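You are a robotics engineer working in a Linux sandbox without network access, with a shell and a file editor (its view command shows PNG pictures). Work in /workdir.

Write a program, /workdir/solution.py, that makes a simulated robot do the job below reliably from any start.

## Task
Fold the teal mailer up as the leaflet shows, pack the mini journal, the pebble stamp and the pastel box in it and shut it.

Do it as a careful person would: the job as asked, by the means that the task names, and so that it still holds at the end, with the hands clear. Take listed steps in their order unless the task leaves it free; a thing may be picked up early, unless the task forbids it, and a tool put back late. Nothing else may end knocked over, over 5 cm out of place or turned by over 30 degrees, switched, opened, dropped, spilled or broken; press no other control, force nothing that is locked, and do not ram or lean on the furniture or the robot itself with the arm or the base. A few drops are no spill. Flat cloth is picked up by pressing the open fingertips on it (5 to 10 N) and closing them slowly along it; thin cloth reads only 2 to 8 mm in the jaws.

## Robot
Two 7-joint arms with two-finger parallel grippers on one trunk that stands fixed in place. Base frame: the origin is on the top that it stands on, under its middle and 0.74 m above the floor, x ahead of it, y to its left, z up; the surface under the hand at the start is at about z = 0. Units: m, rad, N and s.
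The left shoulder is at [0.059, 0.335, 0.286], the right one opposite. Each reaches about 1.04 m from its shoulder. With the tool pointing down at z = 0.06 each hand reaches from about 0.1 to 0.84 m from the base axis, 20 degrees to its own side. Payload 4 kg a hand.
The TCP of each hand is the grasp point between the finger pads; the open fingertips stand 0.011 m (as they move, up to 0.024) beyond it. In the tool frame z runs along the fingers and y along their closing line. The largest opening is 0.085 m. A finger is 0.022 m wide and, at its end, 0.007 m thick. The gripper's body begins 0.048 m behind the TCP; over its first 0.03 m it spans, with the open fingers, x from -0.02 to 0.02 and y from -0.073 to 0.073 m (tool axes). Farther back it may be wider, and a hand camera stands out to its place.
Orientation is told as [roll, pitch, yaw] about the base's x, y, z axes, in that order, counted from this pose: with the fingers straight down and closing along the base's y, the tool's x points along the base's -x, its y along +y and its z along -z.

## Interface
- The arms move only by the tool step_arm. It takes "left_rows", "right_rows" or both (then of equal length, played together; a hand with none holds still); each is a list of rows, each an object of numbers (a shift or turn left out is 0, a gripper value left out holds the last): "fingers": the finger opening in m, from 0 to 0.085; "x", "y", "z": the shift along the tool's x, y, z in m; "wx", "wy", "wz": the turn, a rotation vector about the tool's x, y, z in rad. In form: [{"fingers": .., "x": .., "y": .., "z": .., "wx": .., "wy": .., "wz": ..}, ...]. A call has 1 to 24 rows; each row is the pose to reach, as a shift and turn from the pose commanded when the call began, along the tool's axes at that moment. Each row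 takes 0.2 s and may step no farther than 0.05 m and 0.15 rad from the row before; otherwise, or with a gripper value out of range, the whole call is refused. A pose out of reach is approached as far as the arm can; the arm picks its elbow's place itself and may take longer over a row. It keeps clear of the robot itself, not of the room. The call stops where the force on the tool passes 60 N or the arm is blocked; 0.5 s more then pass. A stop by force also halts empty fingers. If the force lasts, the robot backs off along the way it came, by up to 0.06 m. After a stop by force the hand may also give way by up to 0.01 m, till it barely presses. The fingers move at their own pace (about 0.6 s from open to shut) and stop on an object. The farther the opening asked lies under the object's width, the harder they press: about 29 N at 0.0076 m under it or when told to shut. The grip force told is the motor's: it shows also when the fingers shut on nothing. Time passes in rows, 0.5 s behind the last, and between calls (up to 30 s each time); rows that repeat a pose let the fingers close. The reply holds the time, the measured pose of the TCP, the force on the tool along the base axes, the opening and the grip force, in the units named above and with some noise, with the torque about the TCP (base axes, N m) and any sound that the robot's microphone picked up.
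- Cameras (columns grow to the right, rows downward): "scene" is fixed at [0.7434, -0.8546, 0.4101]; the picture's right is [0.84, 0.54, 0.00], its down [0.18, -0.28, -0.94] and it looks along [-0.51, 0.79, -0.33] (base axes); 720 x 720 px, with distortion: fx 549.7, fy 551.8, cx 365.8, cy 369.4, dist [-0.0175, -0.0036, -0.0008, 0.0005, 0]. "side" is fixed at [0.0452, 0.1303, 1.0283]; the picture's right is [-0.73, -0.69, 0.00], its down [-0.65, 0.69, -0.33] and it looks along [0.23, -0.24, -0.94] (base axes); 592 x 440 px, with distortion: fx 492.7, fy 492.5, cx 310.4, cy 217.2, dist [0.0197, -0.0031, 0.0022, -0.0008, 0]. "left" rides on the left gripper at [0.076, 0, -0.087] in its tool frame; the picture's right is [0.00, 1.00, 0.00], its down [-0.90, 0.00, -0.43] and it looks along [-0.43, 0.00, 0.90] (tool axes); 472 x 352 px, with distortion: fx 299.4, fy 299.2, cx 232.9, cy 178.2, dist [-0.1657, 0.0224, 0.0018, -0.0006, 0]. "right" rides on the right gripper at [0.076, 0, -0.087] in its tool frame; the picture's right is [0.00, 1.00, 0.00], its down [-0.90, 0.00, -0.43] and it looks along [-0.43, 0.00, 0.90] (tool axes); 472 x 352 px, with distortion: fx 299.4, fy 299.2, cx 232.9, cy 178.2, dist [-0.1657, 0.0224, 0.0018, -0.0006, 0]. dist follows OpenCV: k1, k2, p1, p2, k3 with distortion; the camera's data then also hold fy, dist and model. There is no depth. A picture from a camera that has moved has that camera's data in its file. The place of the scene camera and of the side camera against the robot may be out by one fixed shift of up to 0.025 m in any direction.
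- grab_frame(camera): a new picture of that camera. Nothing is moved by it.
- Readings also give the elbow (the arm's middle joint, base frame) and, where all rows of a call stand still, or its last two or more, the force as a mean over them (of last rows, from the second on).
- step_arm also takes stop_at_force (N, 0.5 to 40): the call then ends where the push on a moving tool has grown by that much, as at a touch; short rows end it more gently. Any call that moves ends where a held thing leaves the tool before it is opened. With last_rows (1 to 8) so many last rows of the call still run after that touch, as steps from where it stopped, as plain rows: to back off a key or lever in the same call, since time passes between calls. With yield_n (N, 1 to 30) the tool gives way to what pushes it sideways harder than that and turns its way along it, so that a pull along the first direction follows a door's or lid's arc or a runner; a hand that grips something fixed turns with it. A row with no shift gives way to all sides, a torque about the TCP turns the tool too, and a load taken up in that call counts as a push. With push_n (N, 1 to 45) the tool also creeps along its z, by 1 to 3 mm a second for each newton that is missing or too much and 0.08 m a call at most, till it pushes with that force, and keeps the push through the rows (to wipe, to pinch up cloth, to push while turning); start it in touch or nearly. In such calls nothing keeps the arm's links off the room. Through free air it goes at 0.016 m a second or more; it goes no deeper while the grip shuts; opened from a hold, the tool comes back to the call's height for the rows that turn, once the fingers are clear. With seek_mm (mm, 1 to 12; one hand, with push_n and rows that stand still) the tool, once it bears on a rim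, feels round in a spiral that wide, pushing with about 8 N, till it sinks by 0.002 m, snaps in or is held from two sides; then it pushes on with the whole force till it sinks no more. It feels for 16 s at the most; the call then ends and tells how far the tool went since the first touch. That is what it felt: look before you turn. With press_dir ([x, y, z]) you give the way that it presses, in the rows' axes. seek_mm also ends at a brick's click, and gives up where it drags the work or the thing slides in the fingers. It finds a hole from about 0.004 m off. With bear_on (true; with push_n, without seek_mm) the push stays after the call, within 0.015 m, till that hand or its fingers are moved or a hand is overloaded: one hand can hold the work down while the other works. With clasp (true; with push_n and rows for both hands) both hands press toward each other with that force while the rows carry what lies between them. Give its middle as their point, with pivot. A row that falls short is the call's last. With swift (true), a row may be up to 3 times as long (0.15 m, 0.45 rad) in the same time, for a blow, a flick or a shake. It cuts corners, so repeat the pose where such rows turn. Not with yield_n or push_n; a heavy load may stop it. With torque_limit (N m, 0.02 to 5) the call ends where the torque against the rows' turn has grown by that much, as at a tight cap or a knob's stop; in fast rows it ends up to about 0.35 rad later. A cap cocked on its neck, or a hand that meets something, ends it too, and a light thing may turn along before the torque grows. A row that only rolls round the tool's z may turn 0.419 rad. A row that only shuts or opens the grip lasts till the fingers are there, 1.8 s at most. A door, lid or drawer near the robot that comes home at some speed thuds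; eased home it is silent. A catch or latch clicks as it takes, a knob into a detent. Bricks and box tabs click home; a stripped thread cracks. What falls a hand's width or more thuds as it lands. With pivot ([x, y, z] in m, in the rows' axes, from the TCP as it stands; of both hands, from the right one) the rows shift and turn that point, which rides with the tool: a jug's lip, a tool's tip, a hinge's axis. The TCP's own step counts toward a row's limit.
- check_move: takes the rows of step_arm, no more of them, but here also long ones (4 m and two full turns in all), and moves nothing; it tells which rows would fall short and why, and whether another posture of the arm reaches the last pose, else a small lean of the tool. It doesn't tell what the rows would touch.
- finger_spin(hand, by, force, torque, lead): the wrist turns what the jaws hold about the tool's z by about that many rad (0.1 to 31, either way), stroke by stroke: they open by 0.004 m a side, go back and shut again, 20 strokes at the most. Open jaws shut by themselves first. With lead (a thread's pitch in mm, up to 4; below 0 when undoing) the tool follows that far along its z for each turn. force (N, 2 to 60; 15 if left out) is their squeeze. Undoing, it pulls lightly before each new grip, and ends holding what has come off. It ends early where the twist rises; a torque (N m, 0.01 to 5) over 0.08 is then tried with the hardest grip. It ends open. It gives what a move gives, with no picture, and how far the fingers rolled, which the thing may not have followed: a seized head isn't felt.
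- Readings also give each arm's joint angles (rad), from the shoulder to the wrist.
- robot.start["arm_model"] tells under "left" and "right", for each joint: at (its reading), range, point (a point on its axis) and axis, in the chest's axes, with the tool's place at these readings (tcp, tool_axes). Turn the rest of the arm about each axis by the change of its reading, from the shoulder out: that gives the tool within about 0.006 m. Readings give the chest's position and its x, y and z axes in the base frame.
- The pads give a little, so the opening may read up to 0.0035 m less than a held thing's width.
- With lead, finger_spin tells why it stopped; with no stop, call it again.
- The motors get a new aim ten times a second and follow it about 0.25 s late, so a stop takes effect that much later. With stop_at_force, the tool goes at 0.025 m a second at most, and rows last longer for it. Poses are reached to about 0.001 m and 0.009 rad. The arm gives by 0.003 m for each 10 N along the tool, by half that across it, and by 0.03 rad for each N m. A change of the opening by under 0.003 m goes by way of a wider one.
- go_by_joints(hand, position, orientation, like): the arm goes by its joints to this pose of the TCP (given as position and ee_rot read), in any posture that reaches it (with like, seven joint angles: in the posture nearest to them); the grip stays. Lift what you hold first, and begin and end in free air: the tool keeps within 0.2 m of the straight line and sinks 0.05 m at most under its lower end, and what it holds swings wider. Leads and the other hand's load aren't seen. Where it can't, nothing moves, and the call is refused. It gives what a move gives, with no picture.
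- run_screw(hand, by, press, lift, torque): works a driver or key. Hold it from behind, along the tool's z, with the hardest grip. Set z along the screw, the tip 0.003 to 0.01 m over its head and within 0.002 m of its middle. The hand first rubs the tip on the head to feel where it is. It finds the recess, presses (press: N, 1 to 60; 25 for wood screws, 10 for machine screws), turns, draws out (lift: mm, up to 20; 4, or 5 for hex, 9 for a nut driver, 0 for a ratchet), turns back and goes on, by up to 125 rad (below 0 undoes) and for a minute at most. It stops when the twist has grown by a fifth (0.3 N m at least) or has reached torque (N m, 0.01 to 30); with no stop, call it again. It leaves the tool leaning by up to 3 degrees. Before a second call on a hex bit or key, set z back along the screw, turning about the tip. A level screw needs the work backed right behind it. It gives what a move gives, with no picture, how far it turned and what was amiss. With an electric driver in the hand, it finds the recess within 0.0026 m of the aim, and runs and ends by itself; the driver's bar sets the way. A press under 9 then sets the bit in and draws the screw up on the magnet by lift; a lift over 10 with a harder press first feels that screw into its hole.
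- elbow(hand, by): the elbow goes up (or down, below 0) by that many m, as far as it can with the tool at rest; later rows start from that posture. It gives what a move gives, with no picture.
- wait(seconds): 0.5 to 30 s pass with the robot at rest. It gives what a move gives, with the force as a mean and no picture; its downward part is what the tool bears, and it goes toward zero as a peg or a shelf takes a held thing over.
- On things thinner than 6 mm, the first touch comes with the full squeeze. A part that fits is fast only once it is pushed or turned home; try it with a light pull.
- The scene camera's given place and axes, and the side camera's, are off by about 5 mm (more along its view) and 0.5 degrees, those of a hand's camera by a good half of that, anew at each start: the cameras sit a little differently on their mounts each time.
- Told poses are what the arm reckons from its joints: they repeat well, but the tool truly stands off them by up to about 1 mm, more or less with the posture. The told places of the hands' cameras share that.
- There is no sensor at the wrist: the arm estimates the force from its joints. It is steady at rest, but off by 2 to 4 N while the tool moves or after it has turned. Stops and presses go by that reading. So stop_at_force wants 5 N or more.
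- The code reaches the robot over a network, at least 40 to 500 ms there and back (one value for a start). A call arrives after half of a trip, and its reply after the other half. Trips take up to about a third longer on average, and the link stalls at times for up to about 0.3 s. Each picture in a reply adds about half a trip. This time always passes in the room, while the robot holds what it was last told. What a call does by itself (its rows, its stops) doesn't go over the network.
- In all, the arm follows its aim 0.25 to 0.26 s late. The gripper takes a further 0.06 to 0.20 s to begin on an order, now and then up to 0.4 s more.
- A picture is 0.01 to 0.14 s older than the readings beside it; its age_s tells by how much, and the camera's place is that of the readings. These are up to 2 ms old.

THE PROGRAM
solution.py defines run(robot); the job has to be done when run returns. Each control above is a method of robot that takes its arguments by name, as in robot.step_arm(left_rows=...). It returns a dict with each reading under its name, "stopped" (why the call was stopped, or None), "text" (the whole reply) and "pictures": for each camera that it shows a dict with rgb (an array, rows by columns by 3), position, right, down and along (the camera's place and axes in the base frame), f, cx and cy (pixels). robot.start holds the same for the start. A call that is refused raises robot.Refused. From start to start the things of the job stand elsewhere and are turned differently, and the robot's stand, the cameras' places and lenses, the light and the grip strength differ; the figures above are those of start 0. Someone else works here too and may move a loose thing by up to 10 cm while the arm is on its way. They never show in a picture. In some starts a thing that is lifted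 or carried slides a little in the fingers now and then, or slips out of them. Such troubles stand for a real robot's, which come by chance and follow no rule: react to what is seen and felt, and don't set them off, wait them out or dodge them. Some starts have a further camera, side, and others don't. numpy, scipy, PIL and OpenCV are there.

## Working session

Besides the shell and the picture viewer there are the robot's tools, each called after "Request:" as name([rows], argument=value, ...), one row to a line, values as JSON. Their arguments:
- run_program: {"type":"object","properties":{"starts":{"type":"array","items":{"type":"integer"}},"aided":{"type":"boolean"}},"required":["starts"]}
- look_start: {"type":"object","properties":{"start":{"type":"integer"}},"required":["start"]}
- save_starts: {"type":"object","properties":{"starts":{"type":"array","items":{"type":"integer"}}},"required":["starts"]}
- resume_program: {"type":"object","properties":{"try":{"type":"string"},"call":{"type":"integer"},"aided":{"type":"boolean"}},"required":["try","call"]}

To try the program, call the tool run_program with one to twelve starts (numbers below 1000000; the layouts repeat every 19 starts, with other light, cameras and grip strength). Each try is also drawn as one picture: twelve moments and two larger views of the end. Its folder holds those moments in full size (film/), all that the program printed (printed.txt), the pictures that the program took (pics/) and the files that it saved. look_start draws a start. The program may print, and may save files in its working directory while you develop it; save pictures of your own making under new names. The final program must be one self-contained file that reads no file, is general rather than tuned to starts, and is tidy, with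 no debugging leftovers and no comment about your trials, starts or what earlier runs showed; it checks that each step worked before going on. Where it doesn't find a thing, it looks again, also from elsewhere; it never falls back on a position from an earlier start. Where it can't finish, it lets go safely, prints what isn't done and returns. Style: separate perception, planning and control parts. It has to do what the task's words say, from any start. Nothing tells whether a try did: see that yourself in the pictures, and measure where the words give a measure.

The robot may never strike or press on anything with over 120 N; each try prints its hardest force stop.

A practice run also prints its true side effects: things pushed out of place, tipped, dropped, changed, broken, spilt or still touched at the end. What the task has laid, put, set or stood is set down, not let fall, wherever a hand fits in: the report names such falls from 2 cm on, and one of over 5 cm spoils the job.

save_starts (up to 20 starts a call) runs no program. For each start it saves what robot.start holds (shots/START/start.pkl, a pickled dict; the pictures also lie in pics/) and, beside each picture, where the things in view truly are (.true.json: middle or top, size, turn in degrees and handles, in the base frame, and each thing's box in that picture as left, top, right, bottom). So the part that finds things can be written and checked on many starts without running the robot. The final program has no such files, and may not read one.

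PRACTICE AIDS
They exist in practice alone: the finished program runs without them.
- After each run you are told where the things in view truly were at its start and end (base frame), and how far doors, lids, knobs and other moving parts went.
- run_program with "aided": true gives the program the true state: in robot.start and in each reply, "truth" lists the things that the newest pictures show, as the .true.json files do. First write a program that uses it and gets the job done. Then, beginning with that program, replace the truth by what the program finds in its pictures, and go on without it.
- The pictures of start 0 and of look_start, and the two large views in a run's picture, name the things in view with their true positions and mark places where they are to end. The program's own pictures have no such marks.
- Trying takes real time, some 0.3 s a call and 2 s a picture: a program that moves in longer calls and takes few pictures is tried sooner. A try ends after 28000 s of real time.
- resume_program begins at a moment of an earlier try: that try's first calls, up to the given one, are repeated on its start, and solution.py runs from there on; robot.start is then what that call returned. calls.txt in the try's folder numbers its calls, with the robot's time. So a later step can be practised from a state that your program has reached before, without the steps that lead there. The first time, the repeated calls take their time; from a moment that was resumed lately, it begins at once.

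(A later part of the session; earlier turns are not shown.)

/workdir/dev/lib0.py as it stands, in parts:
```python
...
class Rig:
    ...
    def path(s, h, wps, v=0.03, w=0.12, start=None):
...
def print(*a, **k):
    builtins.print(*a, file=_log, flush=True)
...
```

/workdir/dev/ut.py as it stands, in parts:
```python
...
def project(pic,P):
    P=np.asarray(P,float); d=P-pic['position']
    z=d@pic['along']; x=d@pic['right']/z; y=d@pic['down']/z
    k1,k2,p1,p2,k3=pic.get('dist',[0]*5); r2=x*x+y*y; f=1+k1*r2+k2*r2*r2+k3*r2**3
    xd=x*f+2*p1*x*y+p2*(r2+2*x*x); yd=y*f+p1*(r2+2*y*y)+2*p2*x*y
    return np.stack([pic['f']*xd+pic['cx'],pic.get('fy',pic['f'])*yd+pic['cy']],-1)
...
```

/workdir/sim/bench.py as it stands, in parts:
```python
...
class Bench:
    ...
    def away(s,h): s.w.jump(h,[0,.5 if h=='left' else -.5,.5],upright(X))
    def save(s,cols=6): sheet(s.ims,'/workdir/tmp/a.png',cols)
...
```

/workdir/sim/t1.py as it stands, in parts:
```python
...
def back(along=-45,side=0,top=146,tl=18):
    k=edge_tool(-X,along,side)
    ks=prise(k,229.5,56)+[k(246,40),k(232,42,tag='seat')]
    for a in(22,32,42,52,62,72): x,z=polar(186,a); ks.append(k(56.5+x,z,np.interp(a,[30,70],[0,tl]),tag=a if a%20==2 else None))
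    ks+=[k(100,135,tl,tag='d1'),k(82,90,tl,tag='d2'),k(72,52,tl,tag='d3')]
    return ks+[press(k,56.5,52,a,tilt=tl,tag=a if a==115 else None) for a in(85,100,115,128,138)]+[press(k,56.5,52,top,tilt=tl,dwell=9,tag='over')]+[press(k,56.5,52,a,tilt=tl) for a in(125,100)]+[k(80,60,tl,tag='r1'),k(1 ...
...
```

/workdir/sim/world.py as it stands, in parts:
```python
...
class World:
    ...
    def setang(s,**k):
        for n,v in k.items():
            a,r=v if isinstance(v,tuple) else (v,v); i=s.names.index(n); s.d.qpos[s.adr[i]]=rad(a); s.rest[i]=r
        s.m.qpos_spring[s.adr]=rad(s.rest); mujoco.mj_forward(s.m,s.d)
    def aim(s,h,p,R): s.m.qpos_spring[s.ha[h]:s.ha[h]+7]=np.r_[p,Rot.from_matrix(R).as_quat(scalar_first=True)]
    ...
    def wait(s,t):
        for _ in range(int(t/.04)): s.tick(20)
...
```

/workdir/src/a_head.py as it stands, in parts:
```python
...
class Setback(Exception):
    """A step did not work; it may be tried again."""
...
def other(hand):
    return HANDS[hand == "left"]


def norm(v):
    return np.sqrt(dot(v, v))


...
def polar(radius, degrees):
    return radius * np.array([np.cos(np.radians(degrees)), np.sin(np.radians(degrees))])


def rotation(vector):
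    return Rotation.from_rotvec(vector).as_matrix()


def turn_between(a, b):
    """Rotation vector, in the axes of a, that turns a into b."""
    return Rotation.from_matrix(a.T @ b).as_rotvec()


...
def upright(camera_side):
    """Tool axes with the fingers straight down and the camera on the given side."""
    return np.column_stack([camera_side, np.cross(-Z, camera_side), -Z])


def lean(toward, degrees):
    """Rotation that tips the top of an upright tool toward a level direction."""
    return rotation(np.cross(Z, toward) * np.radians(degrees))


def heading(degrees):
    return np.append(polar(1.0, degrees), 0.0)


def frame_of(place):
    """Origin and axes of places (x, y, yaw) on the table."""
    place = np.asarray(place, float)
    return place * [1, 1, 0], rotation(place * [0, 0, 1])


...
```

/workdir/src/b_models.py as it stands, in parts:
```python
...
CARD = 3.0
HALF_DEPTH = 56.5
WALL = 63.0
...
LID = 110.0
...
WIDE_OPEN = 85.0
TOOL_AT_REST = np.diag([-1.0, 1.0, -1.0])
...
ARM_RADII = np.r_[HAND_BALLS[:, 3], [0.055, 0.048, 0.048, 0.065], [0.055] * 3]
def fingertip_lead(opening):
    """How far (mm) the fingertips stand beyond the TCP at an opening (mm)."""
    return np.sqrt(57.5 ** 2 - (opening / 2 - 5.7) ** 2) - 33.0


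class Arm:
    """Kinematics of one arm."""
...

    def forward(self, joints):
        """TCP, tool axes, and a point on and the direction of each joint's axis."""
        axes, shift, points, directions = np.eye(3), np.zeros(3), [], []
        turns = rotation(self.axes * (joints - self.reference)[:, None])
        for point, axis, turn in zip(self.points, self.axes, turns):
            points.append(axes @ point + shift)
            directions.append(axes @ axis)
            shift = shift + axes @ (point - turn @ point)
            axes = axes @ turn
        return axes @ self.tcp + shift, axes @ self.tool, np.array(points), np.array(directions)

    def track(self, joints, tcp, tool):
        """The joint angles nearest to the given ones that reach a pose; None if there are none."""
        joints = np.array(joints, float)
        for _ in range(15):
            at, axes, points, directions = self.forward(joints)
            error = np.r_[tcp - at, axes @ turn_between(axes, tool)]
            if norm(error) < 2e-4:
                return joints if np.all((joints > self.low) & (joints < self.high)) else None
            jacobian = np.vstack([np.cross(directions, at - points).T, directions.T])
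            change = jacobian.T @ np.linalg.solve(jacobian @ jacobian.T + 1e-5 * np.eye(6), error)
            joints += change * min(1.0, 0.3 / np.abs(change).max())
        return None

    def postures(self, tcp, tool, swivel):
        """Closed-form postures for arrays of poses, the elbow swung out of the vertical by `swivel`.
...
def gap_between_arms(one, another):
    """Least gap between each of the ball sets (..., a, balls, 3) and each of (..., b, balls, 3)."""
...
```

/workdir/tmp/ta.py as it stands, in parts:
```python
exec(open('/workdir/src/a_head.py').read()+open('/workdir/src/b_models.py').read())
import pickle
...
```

View /workdir/tmp/a.png

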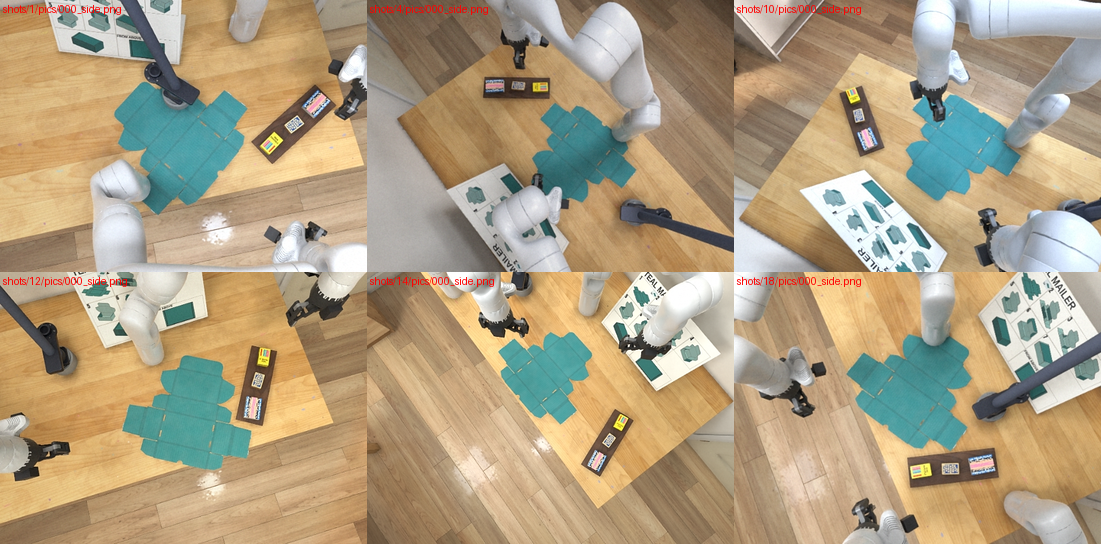

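```bash
cd /workdir && python3 - <<'E'
import pickle,numpy as np
obs=[(0,'scene',(283,315),(214,5)),(4,'side',(452,344),(585,390)),(1,'side',(277,137),(197,0)),(18,'side',(437,211),(582,115))]
N=[];D=[]
for s,c,a,b in obs:
    p=pickle.load(open(f'shots/{s}/start.pkl','rb'))['pictures'][c]
    ray=lambda u:np.array(p['along'])+np.array(p['right'])*(u[0]-p['cx'])/p['f']+np.array(p['down'])*(u[1]-p['cy'])/p['fy']
    n=np.cross(ray(a),ray(b)); n/=np.linalg.norm(n); N.append(n); D.append(n@p['position'])
N=np.array(N);D=np.array(D)
for z in(.08,.3,.6):
    x,res,*_=np.linalg.lstsq(N[:,:2],D-N[:,2]*z,rcond=None); print(z,x,res)
# foot plate ends
for s,c,u in[(1,'side',(152/.62,72/.62)),(1,'side',(193/.62,98/.62)),(4,'side',((622-367)/.62,210/.62)),(18,'side',((975-734)/.62,(413-272)/.62))]:
    p=pickle.load(open(f'shots/{s}/start.pkl','rb'))['pictures'][c]
    r=np.array(p['along'])+np.array(p['right'])*(u[0]-p['cx'])/p['f']+np.array(p['down'])*(u[1]-p['cy'])/p['fy']
    print(s,p['position']+r*(.065-p['position'][2])/r[2])
import json,glob
for s in range(19):
    T={}
    for f in glob.glob(f'shots/{s}/pics/*.true.json'):
        for x in json.load(open(f))['things']: T[x['name']]=x
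    print(s,[ (k,v.get('centre'),v.get('yaw')) for k,v in T.items() if 'mailer ' not in k and k not in('mini journal','pebble stamp','pastel box','teal mailer')or 'leaf' in k])
E
```

```text
0.08 [-0.02329339  0.00827682] [0.00132402]
0.3 [-0.06801317  0.00507985] [0.00069133]
0.6 [-0.12899468  0.00072034] [0.00019258]
1 [-0.0915474   0.01035104  0.065     ]
1 [0.06945541 0.00922119 0.065     ]
4 [ 0.05861146 -0.02043473  0.065     ]
18 [0.06084178 0.01299465 0.065     ]
0 [('narrow walnut board', [0.307, 0.192, 0.003], 65.0)]
1 [('narrow walnut board', [0.379, 0.133, 0.003], -15.0)]
2 [('leaflet', [0.638, -0.106, 0.133], -32.0), ('narrow walnut board', [0.637, -0.559, 0.003], -174.0)]
3 [('narrow walnut board', [0.205, 0.669, 0.003], 155.0)]
4 [('leaflet', [0.466, 0.074, 0.133], -43.0), ('narrow walnut board', [0.547, -0.484, 0.003], -85.0)]
5 [('narrow walnut board', [0.26, 0.218, 0.003], 35.0)]
6 [('leaflet', [0.461, 0.083, 0.133], -46.0), ('narrow walnut board', [0.509, -0.414, 0.003], -12.0)]
7 [('leaflet', [0.57, -0.063, 0.133], -54.0), ('narrow walnut board', [0.675, -0.482, 0.003], 98.0)]
8 [('narrow walnut board', [0.335, 0.218, 0.003], 10.0)]
9 [('narrow walnut board', [0.254, 0.67, 0.003], -164.0)]
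10 []
11 []
12 [('narrow walnut board', [0.289, 0.677, 0.003], -120.0)]
13 [('narrow walnut board', [0.114, 0.181, 0.003], 104.0)]
14 [('leaflet', [0.213, 0.62, 0.133], 44.0)]
15 [('narrow walnut board', [0.306, 0.579, 0.003], -125.0)]
16 [('narrow walnut board', [0.632, -0.533, 0.003], -11.0)]
17 [('narrow walnut board', [0.349, 0.206, 0.003], -165.0)]
18 [('narrow walnut board', [0.204, 0.131, 0.003], 72.0)]
```

```bash
cd /workdir && python3 - <<'E'
import pickle,numpy as np,cv2,sys
sys.path.insert(0,'dev'); from ut import *
ims=[]
for s,c in[(0,'scene'),(1,'scene'),(4,'scene'),(13,'scene'),(18,'scene'),(6,'scene'),(4,'side'),(1,'side'),(18,'side'),(12,'side')]:
    p=pickle.load(open(f'shots/{s}/start.pkl','rb'))['pictures'][c]; p={k:np.array(v) if isinstance(v,list) else v for k,v in p.items()}
    im=p['rgb'].copy()
    for z in np.arange(0,.7,.1):
        u=project(p,[-.007-.203*z,0,z]); cv2.circle(im,tuple(u.astype(int)),3,(255,0,0),-1)
        u=project(p,[0,0,z]); cv2.circle(im,tuple(u.astype(int)),3,(0,255,0),-1)
    u=project(p,[-.02,0,.15]); ims.append(cv2.resize(cv2.getRectSubPix(im,(320,320),tuple(map(float,u))),(220,220)))
cv2.imwrite('tmp/a.png',np.vstack([np.hstack(ims[:5]),np.hstack(ims[5:])])[:,:,::-1])
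E
```

```text
(no output)
```

View /workdir/tmp/a.png

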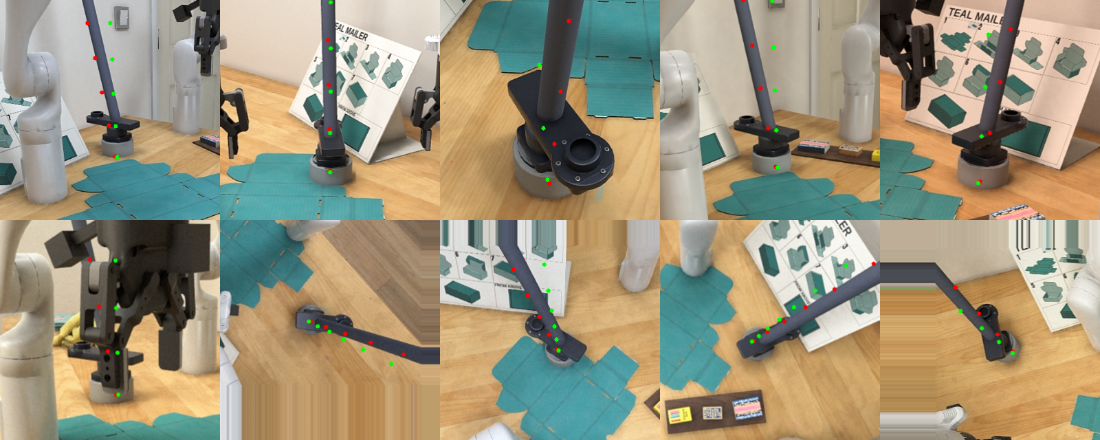

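```bash
cd /workdir && cat > src/d_strokes.py <<'E'
# ======================================================================
# Planning: the strokes, in the mailer frame
# ======================================================================

HOLD_DEPTH = 19.0
CREASE_DWELL = 9.0
SLOW = 8.0


@dataclass
class Key:
    """A pose on a stroke. `pace` is the length of the rows that lead to it."""
    tcp: np.ndarray
    tool: np.ndarray
    opening: float = 0.0
    pace: float = 0.03
    dwell: float = 0.0
    mark: str = None

    def placed(self, place):
        origin, axes = frame_of(place)
        return replace(self, tcp=origin + axes @ self.tcp, tool=axes @ self.tool)


@dataclass
class Step:
    """One fold: ways to hold the card down, ways to make the stroke, and the angles it leaves."""
    name: str
    holds: list
    strokes: list
    leaves: dict


def key(point, tool, opening=0.0, contact=(0, 0), pace=30.0, **more):
    """The pose that puts a place on the fingertips (`contact`, along the tool's x and y) at a point."""
    tcp = np.asarray(point, float) - tool @ [*contact, fingertip_lead(opening)]
    return Key(tcp * MM, tool, opening * MM, pace * MM, **more)


def variants(stroke, *fixed, **choices):
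    return [stroke(*fixed, **dict(zip(choices, values))) for values in itertools.product(*choices.values())]


def lower_side(axis):
    return -np.sign(round(axis[2], 3))


def hold(spot, toward, tilt, flip, height=CARD, depth=HOLD_DEPTH):
    """Press the shut fingers on the card. They lean only along their stiff direction."""
    tool = lean(heading(toward), tilt) @ upright(heading(toward) * flip)
    contact = (FINGER_HALF_WIDTH * lower_side(tool[:, 0]), 0)
    point = np.append(spot, height)
    return [key(point - 90 * tool[:, 2], tool, 0, contact), key(point + 4 * Z, tool, 0, contact),
            key(point - depth * Z, tool, 0, contact, SLOW)]


class Edge:
    """Poses of the side of the shut fingers against a panel whose crease lies `crease` mm out."""

    def __init__(self, outward, crease, along, sway, flip):
        self.outward, self.crease, self.along, self.sway, self.flip = outward, crease, along, sway, flip

    def at(self, out, z, tilt=0.0, **more):
        across = np.cross(Z, self.outward)
        tool = lean(self.outward, tilt) @ lean(across, self.sway) @ upright(self.outward * self.flip)
        contact = (-FINGER_HALF_WIDTH * self.flip, FINGER_THICKNESS * lower_side(tool[:, 1]))
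        return key(self.outward * (self.crease + out) + across * self.along + Z * z, tool, 0, contact, **more)

    def bend(self, radius, angle, tilt=0.0, **more):
        out, z = polar(radius, angle) + polar(CARD / 2, angle - 90)
        return self.at(out, CARD / 2 + z, tilt, **more)

    def prise(self, length, bite=9.0):
        """Push against the edge of a flat panel and lift it by friction."""
        keys = [self.at(length + 7, 40), self.at(length + 7, 4), self.at(length + 6, -1.5, pace=SLOW),
                self.at(length - bite, -3.2, pace=SLOW, mark="in")]
        for angle in np.linspace(0, 55, 9)[1:]:
            out, z = polar(length - bite, angle) + polar(CARD, angle - 90)
            keys.append(self.at(out, CARD / 2 + z))
        keys[-1].mark = "lift"
        return keys

    def overbend(self, tilt):
        """Bend a raised wall far past the upright and keep it there while the crease sets."""
        return ([self.bend(52, angle, tilt) for angle in (85, 100, 115, 128, 138)]
                + [self.bend(52, 146, tilt, dwell=CREASE_DWELL, mark="over")]
                + [self.bend(53, angle, tilt) for angle in (125, 100)])


def fold_front_wall(along, sway, flip):
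    edge = Edge(X, HALF_DEPTH, along, sway, flip)
    return (edge.prise(WALL) + [edge.bend(52, 68)] + edge.overbend(0)
            + [edge.bend(54, 75), edge.bend(54, 55), edge.at(44, 90)])


def prise_tuck(along, sway, flip):
    edge = Edge(-X, HALF_DEPTH + WALL + LID, along, sway, flip)
    return (edge.prise(TUCK) + [edge.bend(45, angle) for angle in (68, 85, 100)]
            + [edge.bend(45, 108, dwell=1), edge.at(10, 52), edge.at(55, 55), edge.at(55, 80)])


def raise_back_wall(along, sway, flip):
    """Pinch the tuck flap and pull the lid and the back wall up by it."""
    tool = lean(Y, sway) @ upright(Y * flip)

    def at(out, z, opening=0, **more):
        return key([-HALF_DEPTH - out, along, z], tool, opening, **more)

    def arc(angle, opening=0, stretch=0, **more):
        out, z = polar(WALL + LID + stretch, angle)
        return at(out, z + 30, opening, **more)

    return ([at(186, 75, 80), at(186, 30, 80), at(175, 30, 25, pace=5), arc(0, dwell=0.6, mark="pinch")]
            + [arc(angle, stretch=min(5, angle / 10)) for angle in np.arange(12.5, 100, 12.5)]
            + [arc(100, stretch=5, dwell=5, mark="up"), arc(85, stretch=2), arc(70), arc(70, 80, dwell=0.5),
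               at(78, 235, 80)])


def crease_back_wall(along, sway):
    """Stand the lid up, slide down behind it to the back wall and overbend that."""
    edge, tilt = Edge(-X, HALF_DEPTH, along, sway, 1), 35
    return ([edge.at(218, 200), edge.at(205, 100, 10)]
            + [edge.at(*polar(202, angle), min(tilt, 0.6 * angle)) for angle in (30, 42, 55, 68, 80)]
            + [edge.at(25, 150, tilt, mark="a")]
            + [edge.at(out, z, tilt) for out, z in ((25, 110), (35, 70), (41, 35), (21, 45))]
            + edge.overbend(tilt) + [edge.at(23, 40, tilt), edge.at(63, 25, 45), edge.at(143, 25, 45)])


def fold_ear(end, side, tilt, sway):
    tool = lean(X, sway) @ lean(Y * side, tilt) @ upright(X)

    def at(x, y, z=16, **more):
        return key([x * end, y * side, z], tool, **more)

    def bend(angle, radius=38, **more):
        normal = polar(1, angle)
        standoff = CARD / 2 + np.abs(normal) @ [FINGER_HALF_WIDTH, FINGER_THICKNESS + 1]
        return at(*([HALF_DEPTH + CARD / 2, EAR_CREASE] + polar(radius, angle + 90) + standoff * normal), **more)

    return ([at(88, 190, 70), at(84, 165), at(82, 143), bend(0, 48), bend(30, 44)]
            + [bend(angle) for angle in (60, 90, 120, 138)]
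            + [bend(156, dwell=CREASE_DWELL, mark="over"), bend(120), at(20, 110), at(20, 135), at(20, 160, 70)])


def prise_inner_wall(side, along, sway):
    edge = Edge(Y * side, SIDE_CREASE + WALL + WALL_TOP / 2, along, sway, 1)
    return (edge.prise(INNER_WALL + WALL_TOP / 2, bite=10)
            + [edge.bend(52, angle, tilt) for angle, tilt in ((68, 4), (85, 10), (100, 14))]
            + [edge.bend(52, 118, 20, dwell=1, mark="over"), edge.at(13, 58, 20), edge.at(60, 58, 20), edge.at(60, 85, 20)])


def raise_outer_wall(side, sway):
    """Pinch the inner wall and pull the outer wall up by it."""
    tool = lean(X, sway) @ upright(X)

    def at(y, z, opening, **more):
        return key([0, y * side, z], tool, opening, **more)

    def arc(angle, opening=0, **more):
        out, z = polar(WALL, angle) + polar(WALL_TOP, (angle + 90) / 2)
        return at(SIDE_CREASE + out, z + 29.5, opening, **more)

    return ([at(182, 80, 80), at(182, 30, 80), at(168, 34, 25, pace=5), arc(0, dwell=0.6, mark="pinch")]
            + [arc(angle) for angle in range(15, 90, 15)]
            + [arc(93, dwell=4, mark="up"), arc(75), arc(60), arc(60, 50), at(135, 135, 50)])


def roll_inner_wall(side, sway):
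    """The outer finger stands the outer wall up; the inner one rolls the inner wall over the ears."""
    def at(y, z, tilt, opening, **more):
        tool = lean(Y * side, tilt) @ lean(X, sway) @ upright(X)
        return key([0, y * side, z], tool, opening, (0, np.sign(tool[1, 1] * side) * opening / 2), **more)

    return [at(185, 135, 15, 0), at(180, 70, 35, 20), at(160, 45, 35, 30), at(135, 45, 35, 35, mark="a"), at(115, 48, 35, 42, mark="b"),
            at(100, 52, 35, 50, mark="c"), at(100, 50, 15, 45, mark="g"), at(100, 40, 0, 38, mark="h"), at(100, 25, 0, 26, mark="i"), at(100, 15, 0, 20, mark="j"),
            at(96, 15, 0, 0, dwell=1, mark="shut"), at(110, 15, 0, 30), at(110, 90, 0, 30)]


def folding_steps():
    both, sways = (1, -1), (0, -15, 15)
    around = (0, 90, 180, 270)

    def holds(spots, towards=around, tilts=(0, 18), flips=(1,)):
        return variants(hold, spot=spots, toward=towards, tilt=tilts, flip=flips)

    front = holds([(28, -65), (28, 65)], towards=(0,), tilts=(12,))
    steps = [
        Step("fold the front wall", holds([(-25, -55), (-25, 55)], towards=(90, 135, 180, 225, 270), tilts=(15, 30)),
             variants(fold_front_wall, along=(45, -45), sway=sways, flip=both), {"front wall": 83}),
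        Step("prise the tuck flap", holds([(-140, -55), (-140, 55)], towards=(-90, -45, 0, 45, 90), tilts=(15, 30)),
             variants(prise_tuck, along=(35, -35), sway=sways, flip=both), {"tuck flap": 51}),
        Step("raise the back wall", holds([(20, -60), (20, 60)], towards=(-90, -45, 0, 45, 90), tilts=(18,)),
             variants(raise_back_wall, along=(30, -30), sway=sways, flip=both), {"back wall": 44}),
        Step("crease the back wall", front,
             variants(crease_back_wall, along=(50, -50), sway=sways), {"back wall": 79, "lid": -45}),
    ]
    floor = {s: holds([(5, -40 * s)], towards=(-90 * s, -45 * s, 0), tilts=(15, 25)) for s in SIDES}
    for s, side in SIDES.items():
        for e, end in ((1, "front"), (-1, "back")):
            steps.append(Step(f"fold the {side} {end} ear", floor[s],
                              variants(fold_ear, e, s, tilt=(25,), sway=(0, 15)), {f"{side} {end} ear": 88}))
    for s, side in SIDES.items():
        steps += [
            Step(f"prise the {side} inner wall", holds([(0, 124 * s)], towards=(-90 * s,), tilts=(18, 25)),
                 variants(prise_inner_wall, s, along=(0,), sway=sways), {f"{side} wall top": 20, f"{side} inner wall": 30}),
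            Step(f"raise the {side} outer wall", floor[s], variants(raise_outer_wall, s, sway=(0, 12)),
                 {f"{side} outer wall": 48}),
            Step(f"roll the {side} inner wall", floor[s], variants(roll_inner_wall, s, sway=(0, 12)),
                 {f"{side} outer wall": 90, f"{side} wall top": 90, f"{side} inner wall": 90}),
        ]
    return steps

E
cat > src/e_planner.py <<'E'
# ======================================================================
# Planning: which hand, which posture, and where the mailer should lie
# ======================================================================

SWIVELS = np.radians([0.0, -35.0, 35.0])
STAND = [((0, 0, 0), (0, 0, 0.05), 0.048), ((-0.07, 0, 0.085), (0.04, 0, 0.085), 0.04),
         ((0, 0, 0.08), (-0.2, 0, 0.9), 0.03)]
BASE_RADIUS = 0.05
AMPLE = 0.03


def distance_to_rod(points, start, end, radius):
    start, span = np.float32(start), np.float32(np.subtract(end, start))
    offset = points - start
    return norm(offset - np.clip(offset @ span / (span @ span), 0, 1)[..., None] * span) - radius


def telling_poses(strokes, count=5):
    """The first pose of each stroke and the few that lie farthest apart."""
    marks = np.array([np.r_[k.tcp, k.tcp - 0.3 * k.tool[:, 2]] for k in strokes[0]])
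    chosen = [0]
    while len(chosen) < min(count, len(marks)):
        chosen.append(norm(marks[:, None] - marks[chosen]).min(1).argmax())
    keys = [[stroke[i] for i in sorted(chosen)] for stroke in strokes]
    return np.array([[k.tcp for k in row] for row in keys]), np.array([[k.tool for k in row] for row in keys])


@dataclass
class Move:
    """A stroke given to a hand, with the joint angles to begin it from."""
    hand: str
    keys: list
    joints: np.ndarray


class Planner:
    """Rates strokes by their margin: the least room (m) to any limit or obstacle."""

    def __init__(self, arms, room):
        self.arms, self.room = arms, room

    def clearance(self, hand, balls):
        gaps = self.room.clearance(balls)
        gaps[..., 2:] = np.minimum(gaps[..., 2:], balls[..., 2:, 2] + AMPLE)
        for rod in STAND:
            gaps = np.minimum(gaps, distance_to_rod(balls, *rod))
        for owner, arm in self.arms.items():
            last = -4 if owner == hand else None
            base = distance_to_rod(balls[..., :last, :], arm.shoulder * [1, 1, 0], arm.shoulder, BASE_RADIUS)
            gaps[..., :last] = np.minimum(gaps[..., :last], base)
        return (gaps - ARM_RADII).min(-1)

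    def options(self, hand, strokes, places, keep):
        """The best few (stroke, swivel) at each place: margins, stroke numbers, first joint angles, balls."""
        tcp, tool = telling_poses(strokes)
        origin, axes = frame_of(places)
        tcp = origin[:, None, None, None] + np.einsum("pij,vkj->pvki", axes, tcp)[:, :, None]
        tool = (axes[:, None, None] @ tool)[:, :, None]
        joints, balls, room = self.arms[hand].postures(tcp, tool, SWIVELS[:, None])
        margin = np.minimum(room, self.clearance(hand, balls)).min(-1)
        margin -= np.abs(np.diff(joints, axis=3)).max((3, 4)) > 2.0
        margin = (np.minimum(margin, AMPLE + 0.02 * margin) - 0.003 * np.abs(SWIVELS)).reshape(len(places), -1)
        best = np.argsort(-margin, axis=1, kind="stable")[:, :keep]
        pick = (np.arange(len(places))[:, None], *np.divmod(best, len(SWIVELS)))
        return np.take_along_axis(margin, best, 1), pick[1], joints[pick][:, :, 0], balls[pick]

    def pairings(self, step, places, keep):
        """For each place, the best margin of a step and the moves of the holding and the working hand."""
        found = [(-1.0, None, None)] * len(places)
        for worker in HANDS:
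            works, stroke, work_joints, work_balls = self.options(worker, step.strokes, places, keep)
            hopeful = np.flatnonzero(works[:, 0] > -AMPLE)
            if not len(hopeful):
                continue
            holds, grip, hold_joints, hold_balls = self.options(other(worker), step.holds, places[hopeful], keep)
            for n, p in enumerate(hopeful):
                gaps = gap_between_arms(hold_balls[n, :, -1], np.concatenate(work_balls[p]))
                gaps = gaps.reshape(len(gaps), len(works[p]), -1).min(-1)
                margins = np.minimum(np.minimum(holds[n][:, None], works[p]), gaps)
                h, w = np.unravel_index((margins + 0.05 * (holds[n][:, None] + works[p])).argmax(), margins.shape)
                if margins[h, w] > found[p][0]:
                    found[p] = (margins[h, w], Move(other(worker), step.holds[grip[n, h]], hold_joints[n, h]),
                                Move(worker, step.strokes[stroke[p, w]], work_joints[p, w]))
        return found

E
cat > dev/off.py <<'E'
"""offline helpers"""
import pickle,glob,time,sys
for f in sorted(glob.glob('/workdir/src/[a-e]*.py')): exec(compile(open(f).read(),f,'exec'))
np.set_printoptions(suppress=True,precision=3,linewidth=200)
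LAY=[(.308,-.208,-23),(.144,-.129,-7),(.239,-.412,-137),(.339,.327,2),(.208,-.259,-125),(.287,-.229,-1),(.212,-.277,-117),(.256,-.434,-117),(.388,-.19,25),(.238,.247,19),(.246,-.412,-146),(.381,.294,-26),(.383,.375,-29),(.272,-.194,-27),(.456,.138,-41),(.383,.242,-28),(.269,-.389,-121),(.345,-.194,-5),(.254,-.146,29)]
LAY=[np.array([x,y,np.radians(t)]) for x,y,t in LAY]
def load(s): return pickle.load(open(f'/workdir/shots/{s}/start.pkl','rb'))
S0=load(0); ARMS={h:Arm(S0['arm_model'][h],np.array(S0['chest position'])) for h in HANDS}
class FakeRoom:
    def __init__(s,place): s.o,s.R=frame_of(place)
    def clearance(s,b):
        q=(b-s.o)@s.R; d=np.maximum(np.abs(q-[-.49,0,0])-[.08,.23,.26],0)
        return np.minimum(norm(d),q[...,0]+.6).astype(np.float32)
E
cat > tmp/p1.py <<'E'
exec(open('/workdir/dev/off.py').read())
steps=folding_steps(); print([s.name for s in steps])
t=time.time()
for i,pl in enumerate(LAY):
    P=Planner(ARMS,FakeRoom(pl))
    print('%2d'%i,' '.join('%4d%s'%(max(-99,r[0]*1000),r[2].hand[0] if r[2] else ' ') for s in steps for r in P.pairings(s,pl[None],99)))
print(time.time()-t)
E
python3 tmp/p1.py
```

```text
['fold the front wall', 'prise the tuck flap', 'raise the back wall', 'crease the back wall', 'fold the right front ear', 'fold the right back ear', 'fold the left front ear', 'fold the left back ear', 'prise the right inner wall', 'raise the right outer wall', 'roll the right inner wall', 'prise the left inner wall', 'raise the left outer wall', 'roll the left inner wall']
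 0   31r   25l   30l  -99    31l   31l   30r  -99    27r   31l   31l   13r    6r    9r
 1   29r   16l   28r  -99     8l  -22r  -99   -99    13r    9r  -17l  -99   -15l  -99 
 2   30r   31l   29l  -99   -21r  -21r  -99   -99   -29r  -21r  -21r  -46l  -99   -99 
 3   31l  -99   -19r  -99    31l   31l   31r   31r   19l   31l   31l   28r   31r   31r
 4  -36l   31l   14l  -99    22r   22r  -25l  -24l   29r   18r  -18r  -82l   -9l  -99 
 5   31r   28l   14l  -99    31l   30l   31r   30r   22r   31l   31l   30r   30r   30r
 6  -11r   31l   30l  -99     3r    3r  -99   -29l   29r    3r   -9r  -84l  -99   -99 
 7   28r   21l   -8l  -99   -43r  -54r  -99   -99   -56r  -29r  -53r  -99   -99   -99 
 8   31r  -27l    5l  -99    30l   29l   31r   31r   30l   31l   30l   29r   31r   31r
 9   31l   28r   29r  -99     9l  -99    30r   30r   -7l  -28l  -27l   17l   30r   30r
10   30r   31l   30l  -99     5r    5r  -99   -11l  -30r    5r    0r  -40l  -99   -99 
11   31l  -23l    1l  -99    31l   31l   30r   29r   19l   31l   31l   30r   31r   29r
12   31r   30l   31l  -99    31l   31l   29r   21r  -40l   31l   30l   30r   30r   28r
13   31r    6l   29l  -99    31l   31l  -14r  -99    25l   31l   31l  -99   -24l  -99 
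14   31l   24r   31l  -99    30l   30l   29r   29l   29l   31l   30l   29r   31r   15r
15   31l  -46r  -21l  -99    31l   31l   30r   29r   29l   31l   31l   30r   31r   29r
16   31r   31l   29l  -99   -12r  -24r  -99   -99   -16r  -12r  -17r  -99   -99   -99 
17   31r   30l   30l  -99    31l   31l   31r   31r   29l   31l   31l   30r   31r   31r
18   30r    1l   25l  -99   -28l  -14r   31r   31r    7r   30l   15r   29r   31r   31r
1.4141874313354492
```

```bash
cd /workdir && python3 - <<'E'
import re
p='src/b_models.py'; s=open(p).read()
a=s.index('    def forward(self, joints):'); b=s.index('    def track(')
s=s[:a]+'''    def forward(self, joints):
        """TCP, tool axes, and a point on and the direction of each joint's axis, for arrays of postures."""
        shift = np.zeros(joints.shape[:-1] + (3,))
        axes, points, directions = rotation(shift), [], []
        for point, axis, angle in zip(self.points, self.axes, (joints - self.reference).T):
            turn = rotation(np.multiply.outer(angle, axis))
            points.append(axes @ point + shift)
            directions.append(axes @ axis)
            axes = axes @ turn
            shift = points[-1] - axes @ point
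        return axes @ self.tcp + shift, axes @ self.tool, np.array(points), np.array(directions)

'''+s[b:]
open(p,'w').write(s)
p='src/d_strokes.py'; s=open(p).read()
a=s.index('def raise_back_wall'); b=s.index('def fold_ear')
s=s[:a]+'''def raise_back_wall(along, sway, flip):
    """Pinch the tuck flap and pull the lid and the back wall up by it."""
    def at(out, z, opening=0, tilt=0, **more):
        tool = lean(X, tilt) @ lean(Y, sway) @ upright(Y * flip)
        return key([-HALF_DEPTH - out, along, z], tool, opening, **more)

    def arc(angle, opening=0, tilt=0, stretch=0, up=28.5, **more):
        out, z = polar(WALL + LID + stretch, angle) + polar(up, 90 + tilt)
        return at(out, z + CARD / 2, opening, tilt, **more)

    return ([at(186, 75, 80), at(186, 30, 80), at(175, 30, 25, pace=5), arc(0, dwell=0.6, mark="pinch")]
            + [arc(angle, stretch=min(5, angle / 10)) for angle in np.arange(12.5, 100, 12.5)]
            + [arc(100, stretch=5, dwell=5, mark="up"), arc(85, stretch=2), arc(70), arc(55, tilt=10),
               arc(40, tilt=25, mark="re"), arc(45, 60, dwell=0.5), arc(45, 60, up=80)])


def crease_back_wall(along, sway, tilt):
    """Push the lid upright from behind and overbend the back wall; the holding hand bends the lid back."""
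    edge = Edge(-X, HALF_DEPTH, along, sway, 1)
    return ([edge.at(190, 110), edge.at(185, 36), edge.at(110, 36, tilt / 2, mark="a"), edge.at(45, 36, tilt, mark="b"), edge.at(23, 45, tilt)]
            + edge.overbend(tilt) + [edge.at(23, 40, tilt), edge.at(63, 20, tilt, mark="c"), edge.at(175, 20, mark="d"), edge.at(200, 100)])


'''+s[b:]
s=s.replace('variants(crease_back_wall, along=(50, -50), sway=sways)','variants(crease_back_wall, along=(50, -50), sway=sways, tilt=(20,))')
open(p,'w').write(s)
E
cat >> src/e_planner.py <<'E'
    def route(self, hand, start, goal, other_joints, card):
        """Postures that lead a hand from `start` to `goal` in straight joint moves; None if there is no way."""
        arm = self.arms[hand]
        neighbour = self.arms[other(hand)].balls(other_joints)[None]
        tree = cKDTree(card)

        def room_at(postures):
            balls = arm.balls(postures)
            to_card = (tree.query(balls, distance_upper_bound=0.12)[0] - ARM_RADII).min(-1)
            above_table = balls[:, 0, 2] - 0.035
            return np.min([self.clearance(hand, balls), gap_between_arms(balls, neighbour)[:, 0] - 0.01,
                           to_card, above_table], axis=0)

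        nodes = [start, goal]
        for joints in (start, goal):
            tcp, tool = arm.forward(joints)[:2]
            for rise in (0.05, 0.1, 0.17, 0.25):
                joints = arm.track(joints, tcp + rise * Z, tool)
                if joints is None:
                    break
                nodes.append(joints)
        chance = np.random.default_rng(0)
        ends = np.array(nodes)[chance.integers(len(nodes), size=(2, 400))]
        spread = ends[0] + chance.random((400, 1)) * (ends[1] - ends[0]) + chance.normal(0, 0.3, (400, 7))
        nodes = np.vstack([nodes, np.clip(spread, arm.low + 0.1, arm.high - 0.1)])
        room = np.minimum(room_at(nodes), AMPLE)
        useful = np.union1d([0, 1], np.flatnonzero(room >= AMPLE)[:120])
        nodes, room = nodes[useful], room[useful]
        cost = norm((nodes[:, None] - nodes) * [1, 1, 1, 1, 0.6, 0.6, 0.3]) + 0.4
        for _ in range(400):
            previous = dijkstra(cost, indices=1, return_predecessors=True)[1]
            if previous[0] < 0:
                return None
            path = [0]
            while path[-1] != 1:
                a, b = path[-1], previous[path[-1]]
                between = np.linspace(nodes[a], nodes[b], int(15 * cost[a, b]))
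                if room_at(between).min() < min(room[a], room[b]) - 0.004:
                    cost[a, b] = cost[b, a] = 0
                    break
                path.append(b)
            else:
                return nodes[path[1:]]
        return None

E
cat > src/f_rig.py <<'E'
# ======================================================================
# Control: the robot's calls
# ======================================================================

ROW_TIME = 0.2
ROW_TURN = 0.14
ROWS_PER_CALL = 24
OPENING_STEP = 0.0034


class Rig:
    """Turns keys into calls and keeps the newest readings."""

    def __init__(self, robot):
        self.robot, self.reading, self.heard = robot, robot.start, ""
        chest = np.array(robot.start["chest position"])
        self.arms = {hand: Arm(robot.start["arm_model"][hand], chest) for hand in HANDS}
        self.aim = {hand: Key(*self.pose(hand), self.opening(hand)) for hand in HANDS}

    def pose(self, hand):
        turn = Rotation.from_euler("xyz", self.reading[f"{hand}_ee_rot"]).as_matrix()
        return np.array(self.reading[f"{hand}_position"]), turn @ TOOL_AT_REST

    def joints(self, hand):
        return np.array(self.reading[f"{hand}_joint angles"])

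    def opening(self, hand):
        return self.reading[f"{hand}_gripper_width"]

    def give(self, hand):
        """How far a hand has been pushed off its aim."""
        return self.pose(hand)[0] - self.aim[hand].tcp

    def picture(self, camera):
        return self.robot.grab_frame(camera=camera)["pictures"][camera]

    def note(self, reply):
        self.reading = reply
        self.heard += reply["text"]
        return reply

    def take_aim_from_reading(self, hand):
        self.aim[hand] = Key(*self.pose(hand), self.aim[hand].opening)

    def play(self, hand, keys, **options):
        """Go through keys in straight lines. Returns whether a touch ended the move early."""
        rows, last = [], self.aim[hand]
        for goal in keys:
            turn = turn_between(last.tool, goal.tool)
            count = int(np.ceil(max(norm(goal.tcp - last.tcp) / goal.pace, norm(turn) / ROW_TURN,
                                    abs(goal.opening - last.opening) / 0.03, 0.5)))
            rows += [Key(last.tcp + (goal.tcp - last.tcp) * t, last.tool @ rotation(turn * t),
                         last.opening + (goal.opening - last.opening) * t) for t in np.arange(1, count + 1) / count]
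            last = goal
            if goal.dwell < 1.5:
                rows += [goal] * round(goal.dwell / ROW_TIME)
                continue
            if self.send(hand, rows, options):
                return True
            self.note(self.robot.wait(seconds=goal.dwell - 1))
            rows = []
        return self.send(hand, rows, options)

    def send(self, hand, rows, options):
        while rows:
            start, batch = self.aim[hand], rows[:ROWS_PER_CALL]
            reply = self.note(self.robot.step_arm(**{f"{hand}_rows": [self.row(start, k) for k in batch]}, **options))
            self.aim[hand], done = batch[-1], len(batch)
            if reply["stopped"] or "out of reach" in reply["text"]:
                number = re.search(r"row (\d+)", reply["stopped"] or reply["text"])
                done = int(number[1]) if number else done
                self.aim[hand] = Key(*self.pose(hand), batch[done - 1].opening)
                if "left the tool" in (reply["stopped"] or ""):
                    rows = [replace(self.aim[hand])] + rows[done - 1:]
                    return self.play(hand, [replace(k, pace=0.045, dwell=0) for k in rows], **options)
                if reply["stopped"] and "stop_at_force" in options:
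                    return True
                raise Setback(f"the {hand} hand: {reply['stopped'] or 'out of reach'}")
            rows = rows[done:]
        return False

    @staticmethod
    def row(start, goal):
        change = np.r_[start.tool.T @ (goal.tcp - start.tcp), turn_between(start.tool, goal.tool)]
        fingers = min(round(goal.opening / OPENING_STEP) * OPENING_STEP, WIDE_OPEN * MM)
        return dict(zip(("x", "y", "z", "wx", "wy", "wz"), change.tolist()), fingers=fingers)

    def swing(self, hand, joints):
        """A straight move of the joints."""
        tcp, tool = self.arms[hand].forward(joints)[:2]
        orientation = Rotation.from_matrix(tool @ TOOL_AT_REST).as_euler("xyz")
        try:
            self.note(self.robot.go_by_joints(hand=hand, position=tcp.tolist(), orientation=orientation.tolist(),
                                              like=joints.tolist()))
        except self.robot.Refused as refusal:
            if norm(joints - self.joints(hand)) < 0.6:
                raise Setback(f"the {hand} hand: {refusal}")
            self.swing(hand, (joints + self.joints(hand)) / 2)
            self.swing(hand, joints)
        self.take_aim_from_reading(hand)
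        if self.reading["stopped"]:
            raise Setback(f"the {hand} hand: {self.reading['stopped']}")

E
cat > sim/b2.py <<'E'
"""bench on the src strokes"""
import sys; sys.path.insert(0,'/workdir/sim')
import world, bench
exec(open('/workdir/dev/off.py').read())
class B(bench.Bench):
    def do(s,h,keys,jump=True): s.go(h,[dict(p=k.tcp,R=k.tool,w=k.opening,v=k.pace,dwell=k.dwell+(.5 if k is keys[-1] else 0),tag=k.mark or ('end' if k is keys[-1] and h=='right' else None)) for k in keys],jump)
    def step(s,hk,*wk):
        s.away('right')
        if hk: s.do('left',hk)
        for k in wk: s.do('right',k)
E
cat > tmp/s1.py <<'E'
exec(open('/workdir/sim/b2.py').read())
b=B(at=(-.1,0,.14),span=.48,cam=(95,8)); b.w.setang(front=83,tuck=51)
b.step(hold((28,-65),0,12,1),raise_back_wall(30,0,1),crease_back_wall(-50,0,20)); b.save(5)
E
python3 tmp/s1.py; python3 tmp/p1.py | cut -c1-28 | tail -20 | head -19 | paste - - -
```

```text
pinch  front=83 tuck=89 | F [-1.  0.  1.] | rapad-tuck:28 rbpad-tuck:29
up     back=89 lid=15 tuck=-14 | F [-2.  0. -4.] | rapad-tuck:32 rbpad-tuck:34
re     back=35 tuck=60 | F [-1.  0.  1.] | rapad-tuck:22 rbpad-tuck:23
end    back=42 lid=4 tuck=27 | F [-0.  0.  0.] | 
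a      back=50 lid=10 | F [1. 0. 0.] | 
b      back=61 lid=18 | F [ 1. -0.  0.] | 
over   back=135 lid=-47 | F [-10.   0.   7.] box [ 2.  0. -0.] -1 | back-rapad:2 back-rbpad:7 lBODY-lid:6 lid-rBODY:4
c      back=85 lid=-21 | F [-1.  0. -1.] | 
d      back=77 lid=-26 | F [-2. -0.  0.] | 
end     | F [-0. -0.  0.] | 
 0   31r   25l   30l   29l  	 1   29r   16l   17l   23l  	 2   30r   31l   29l   -1l  
 3   31l  -99   -19r  -99   	 4  -36l   31l   14l  -10r  	 5   31r   28l   14l   30l  
 6  -11r   31l   30l  -31r  	 7   28r   21l   -8l   22l  	 8   31r  -27l    5l   -8l  
 9   31l   28r   29r   17r  	10   30r   31l   30l  -10l  	11   31l  -23l    1l   -1l  
12   31r   30l   31l    5l  	13   31r    6l   29l   26l  	14   31l   24r   31l   30l  
15   31l  -46r  -22l  -26l  	16   31r   31l   29l   25l  	17   31r   30l   30l   30l  
18   30r    1l   25l   16l  		
```

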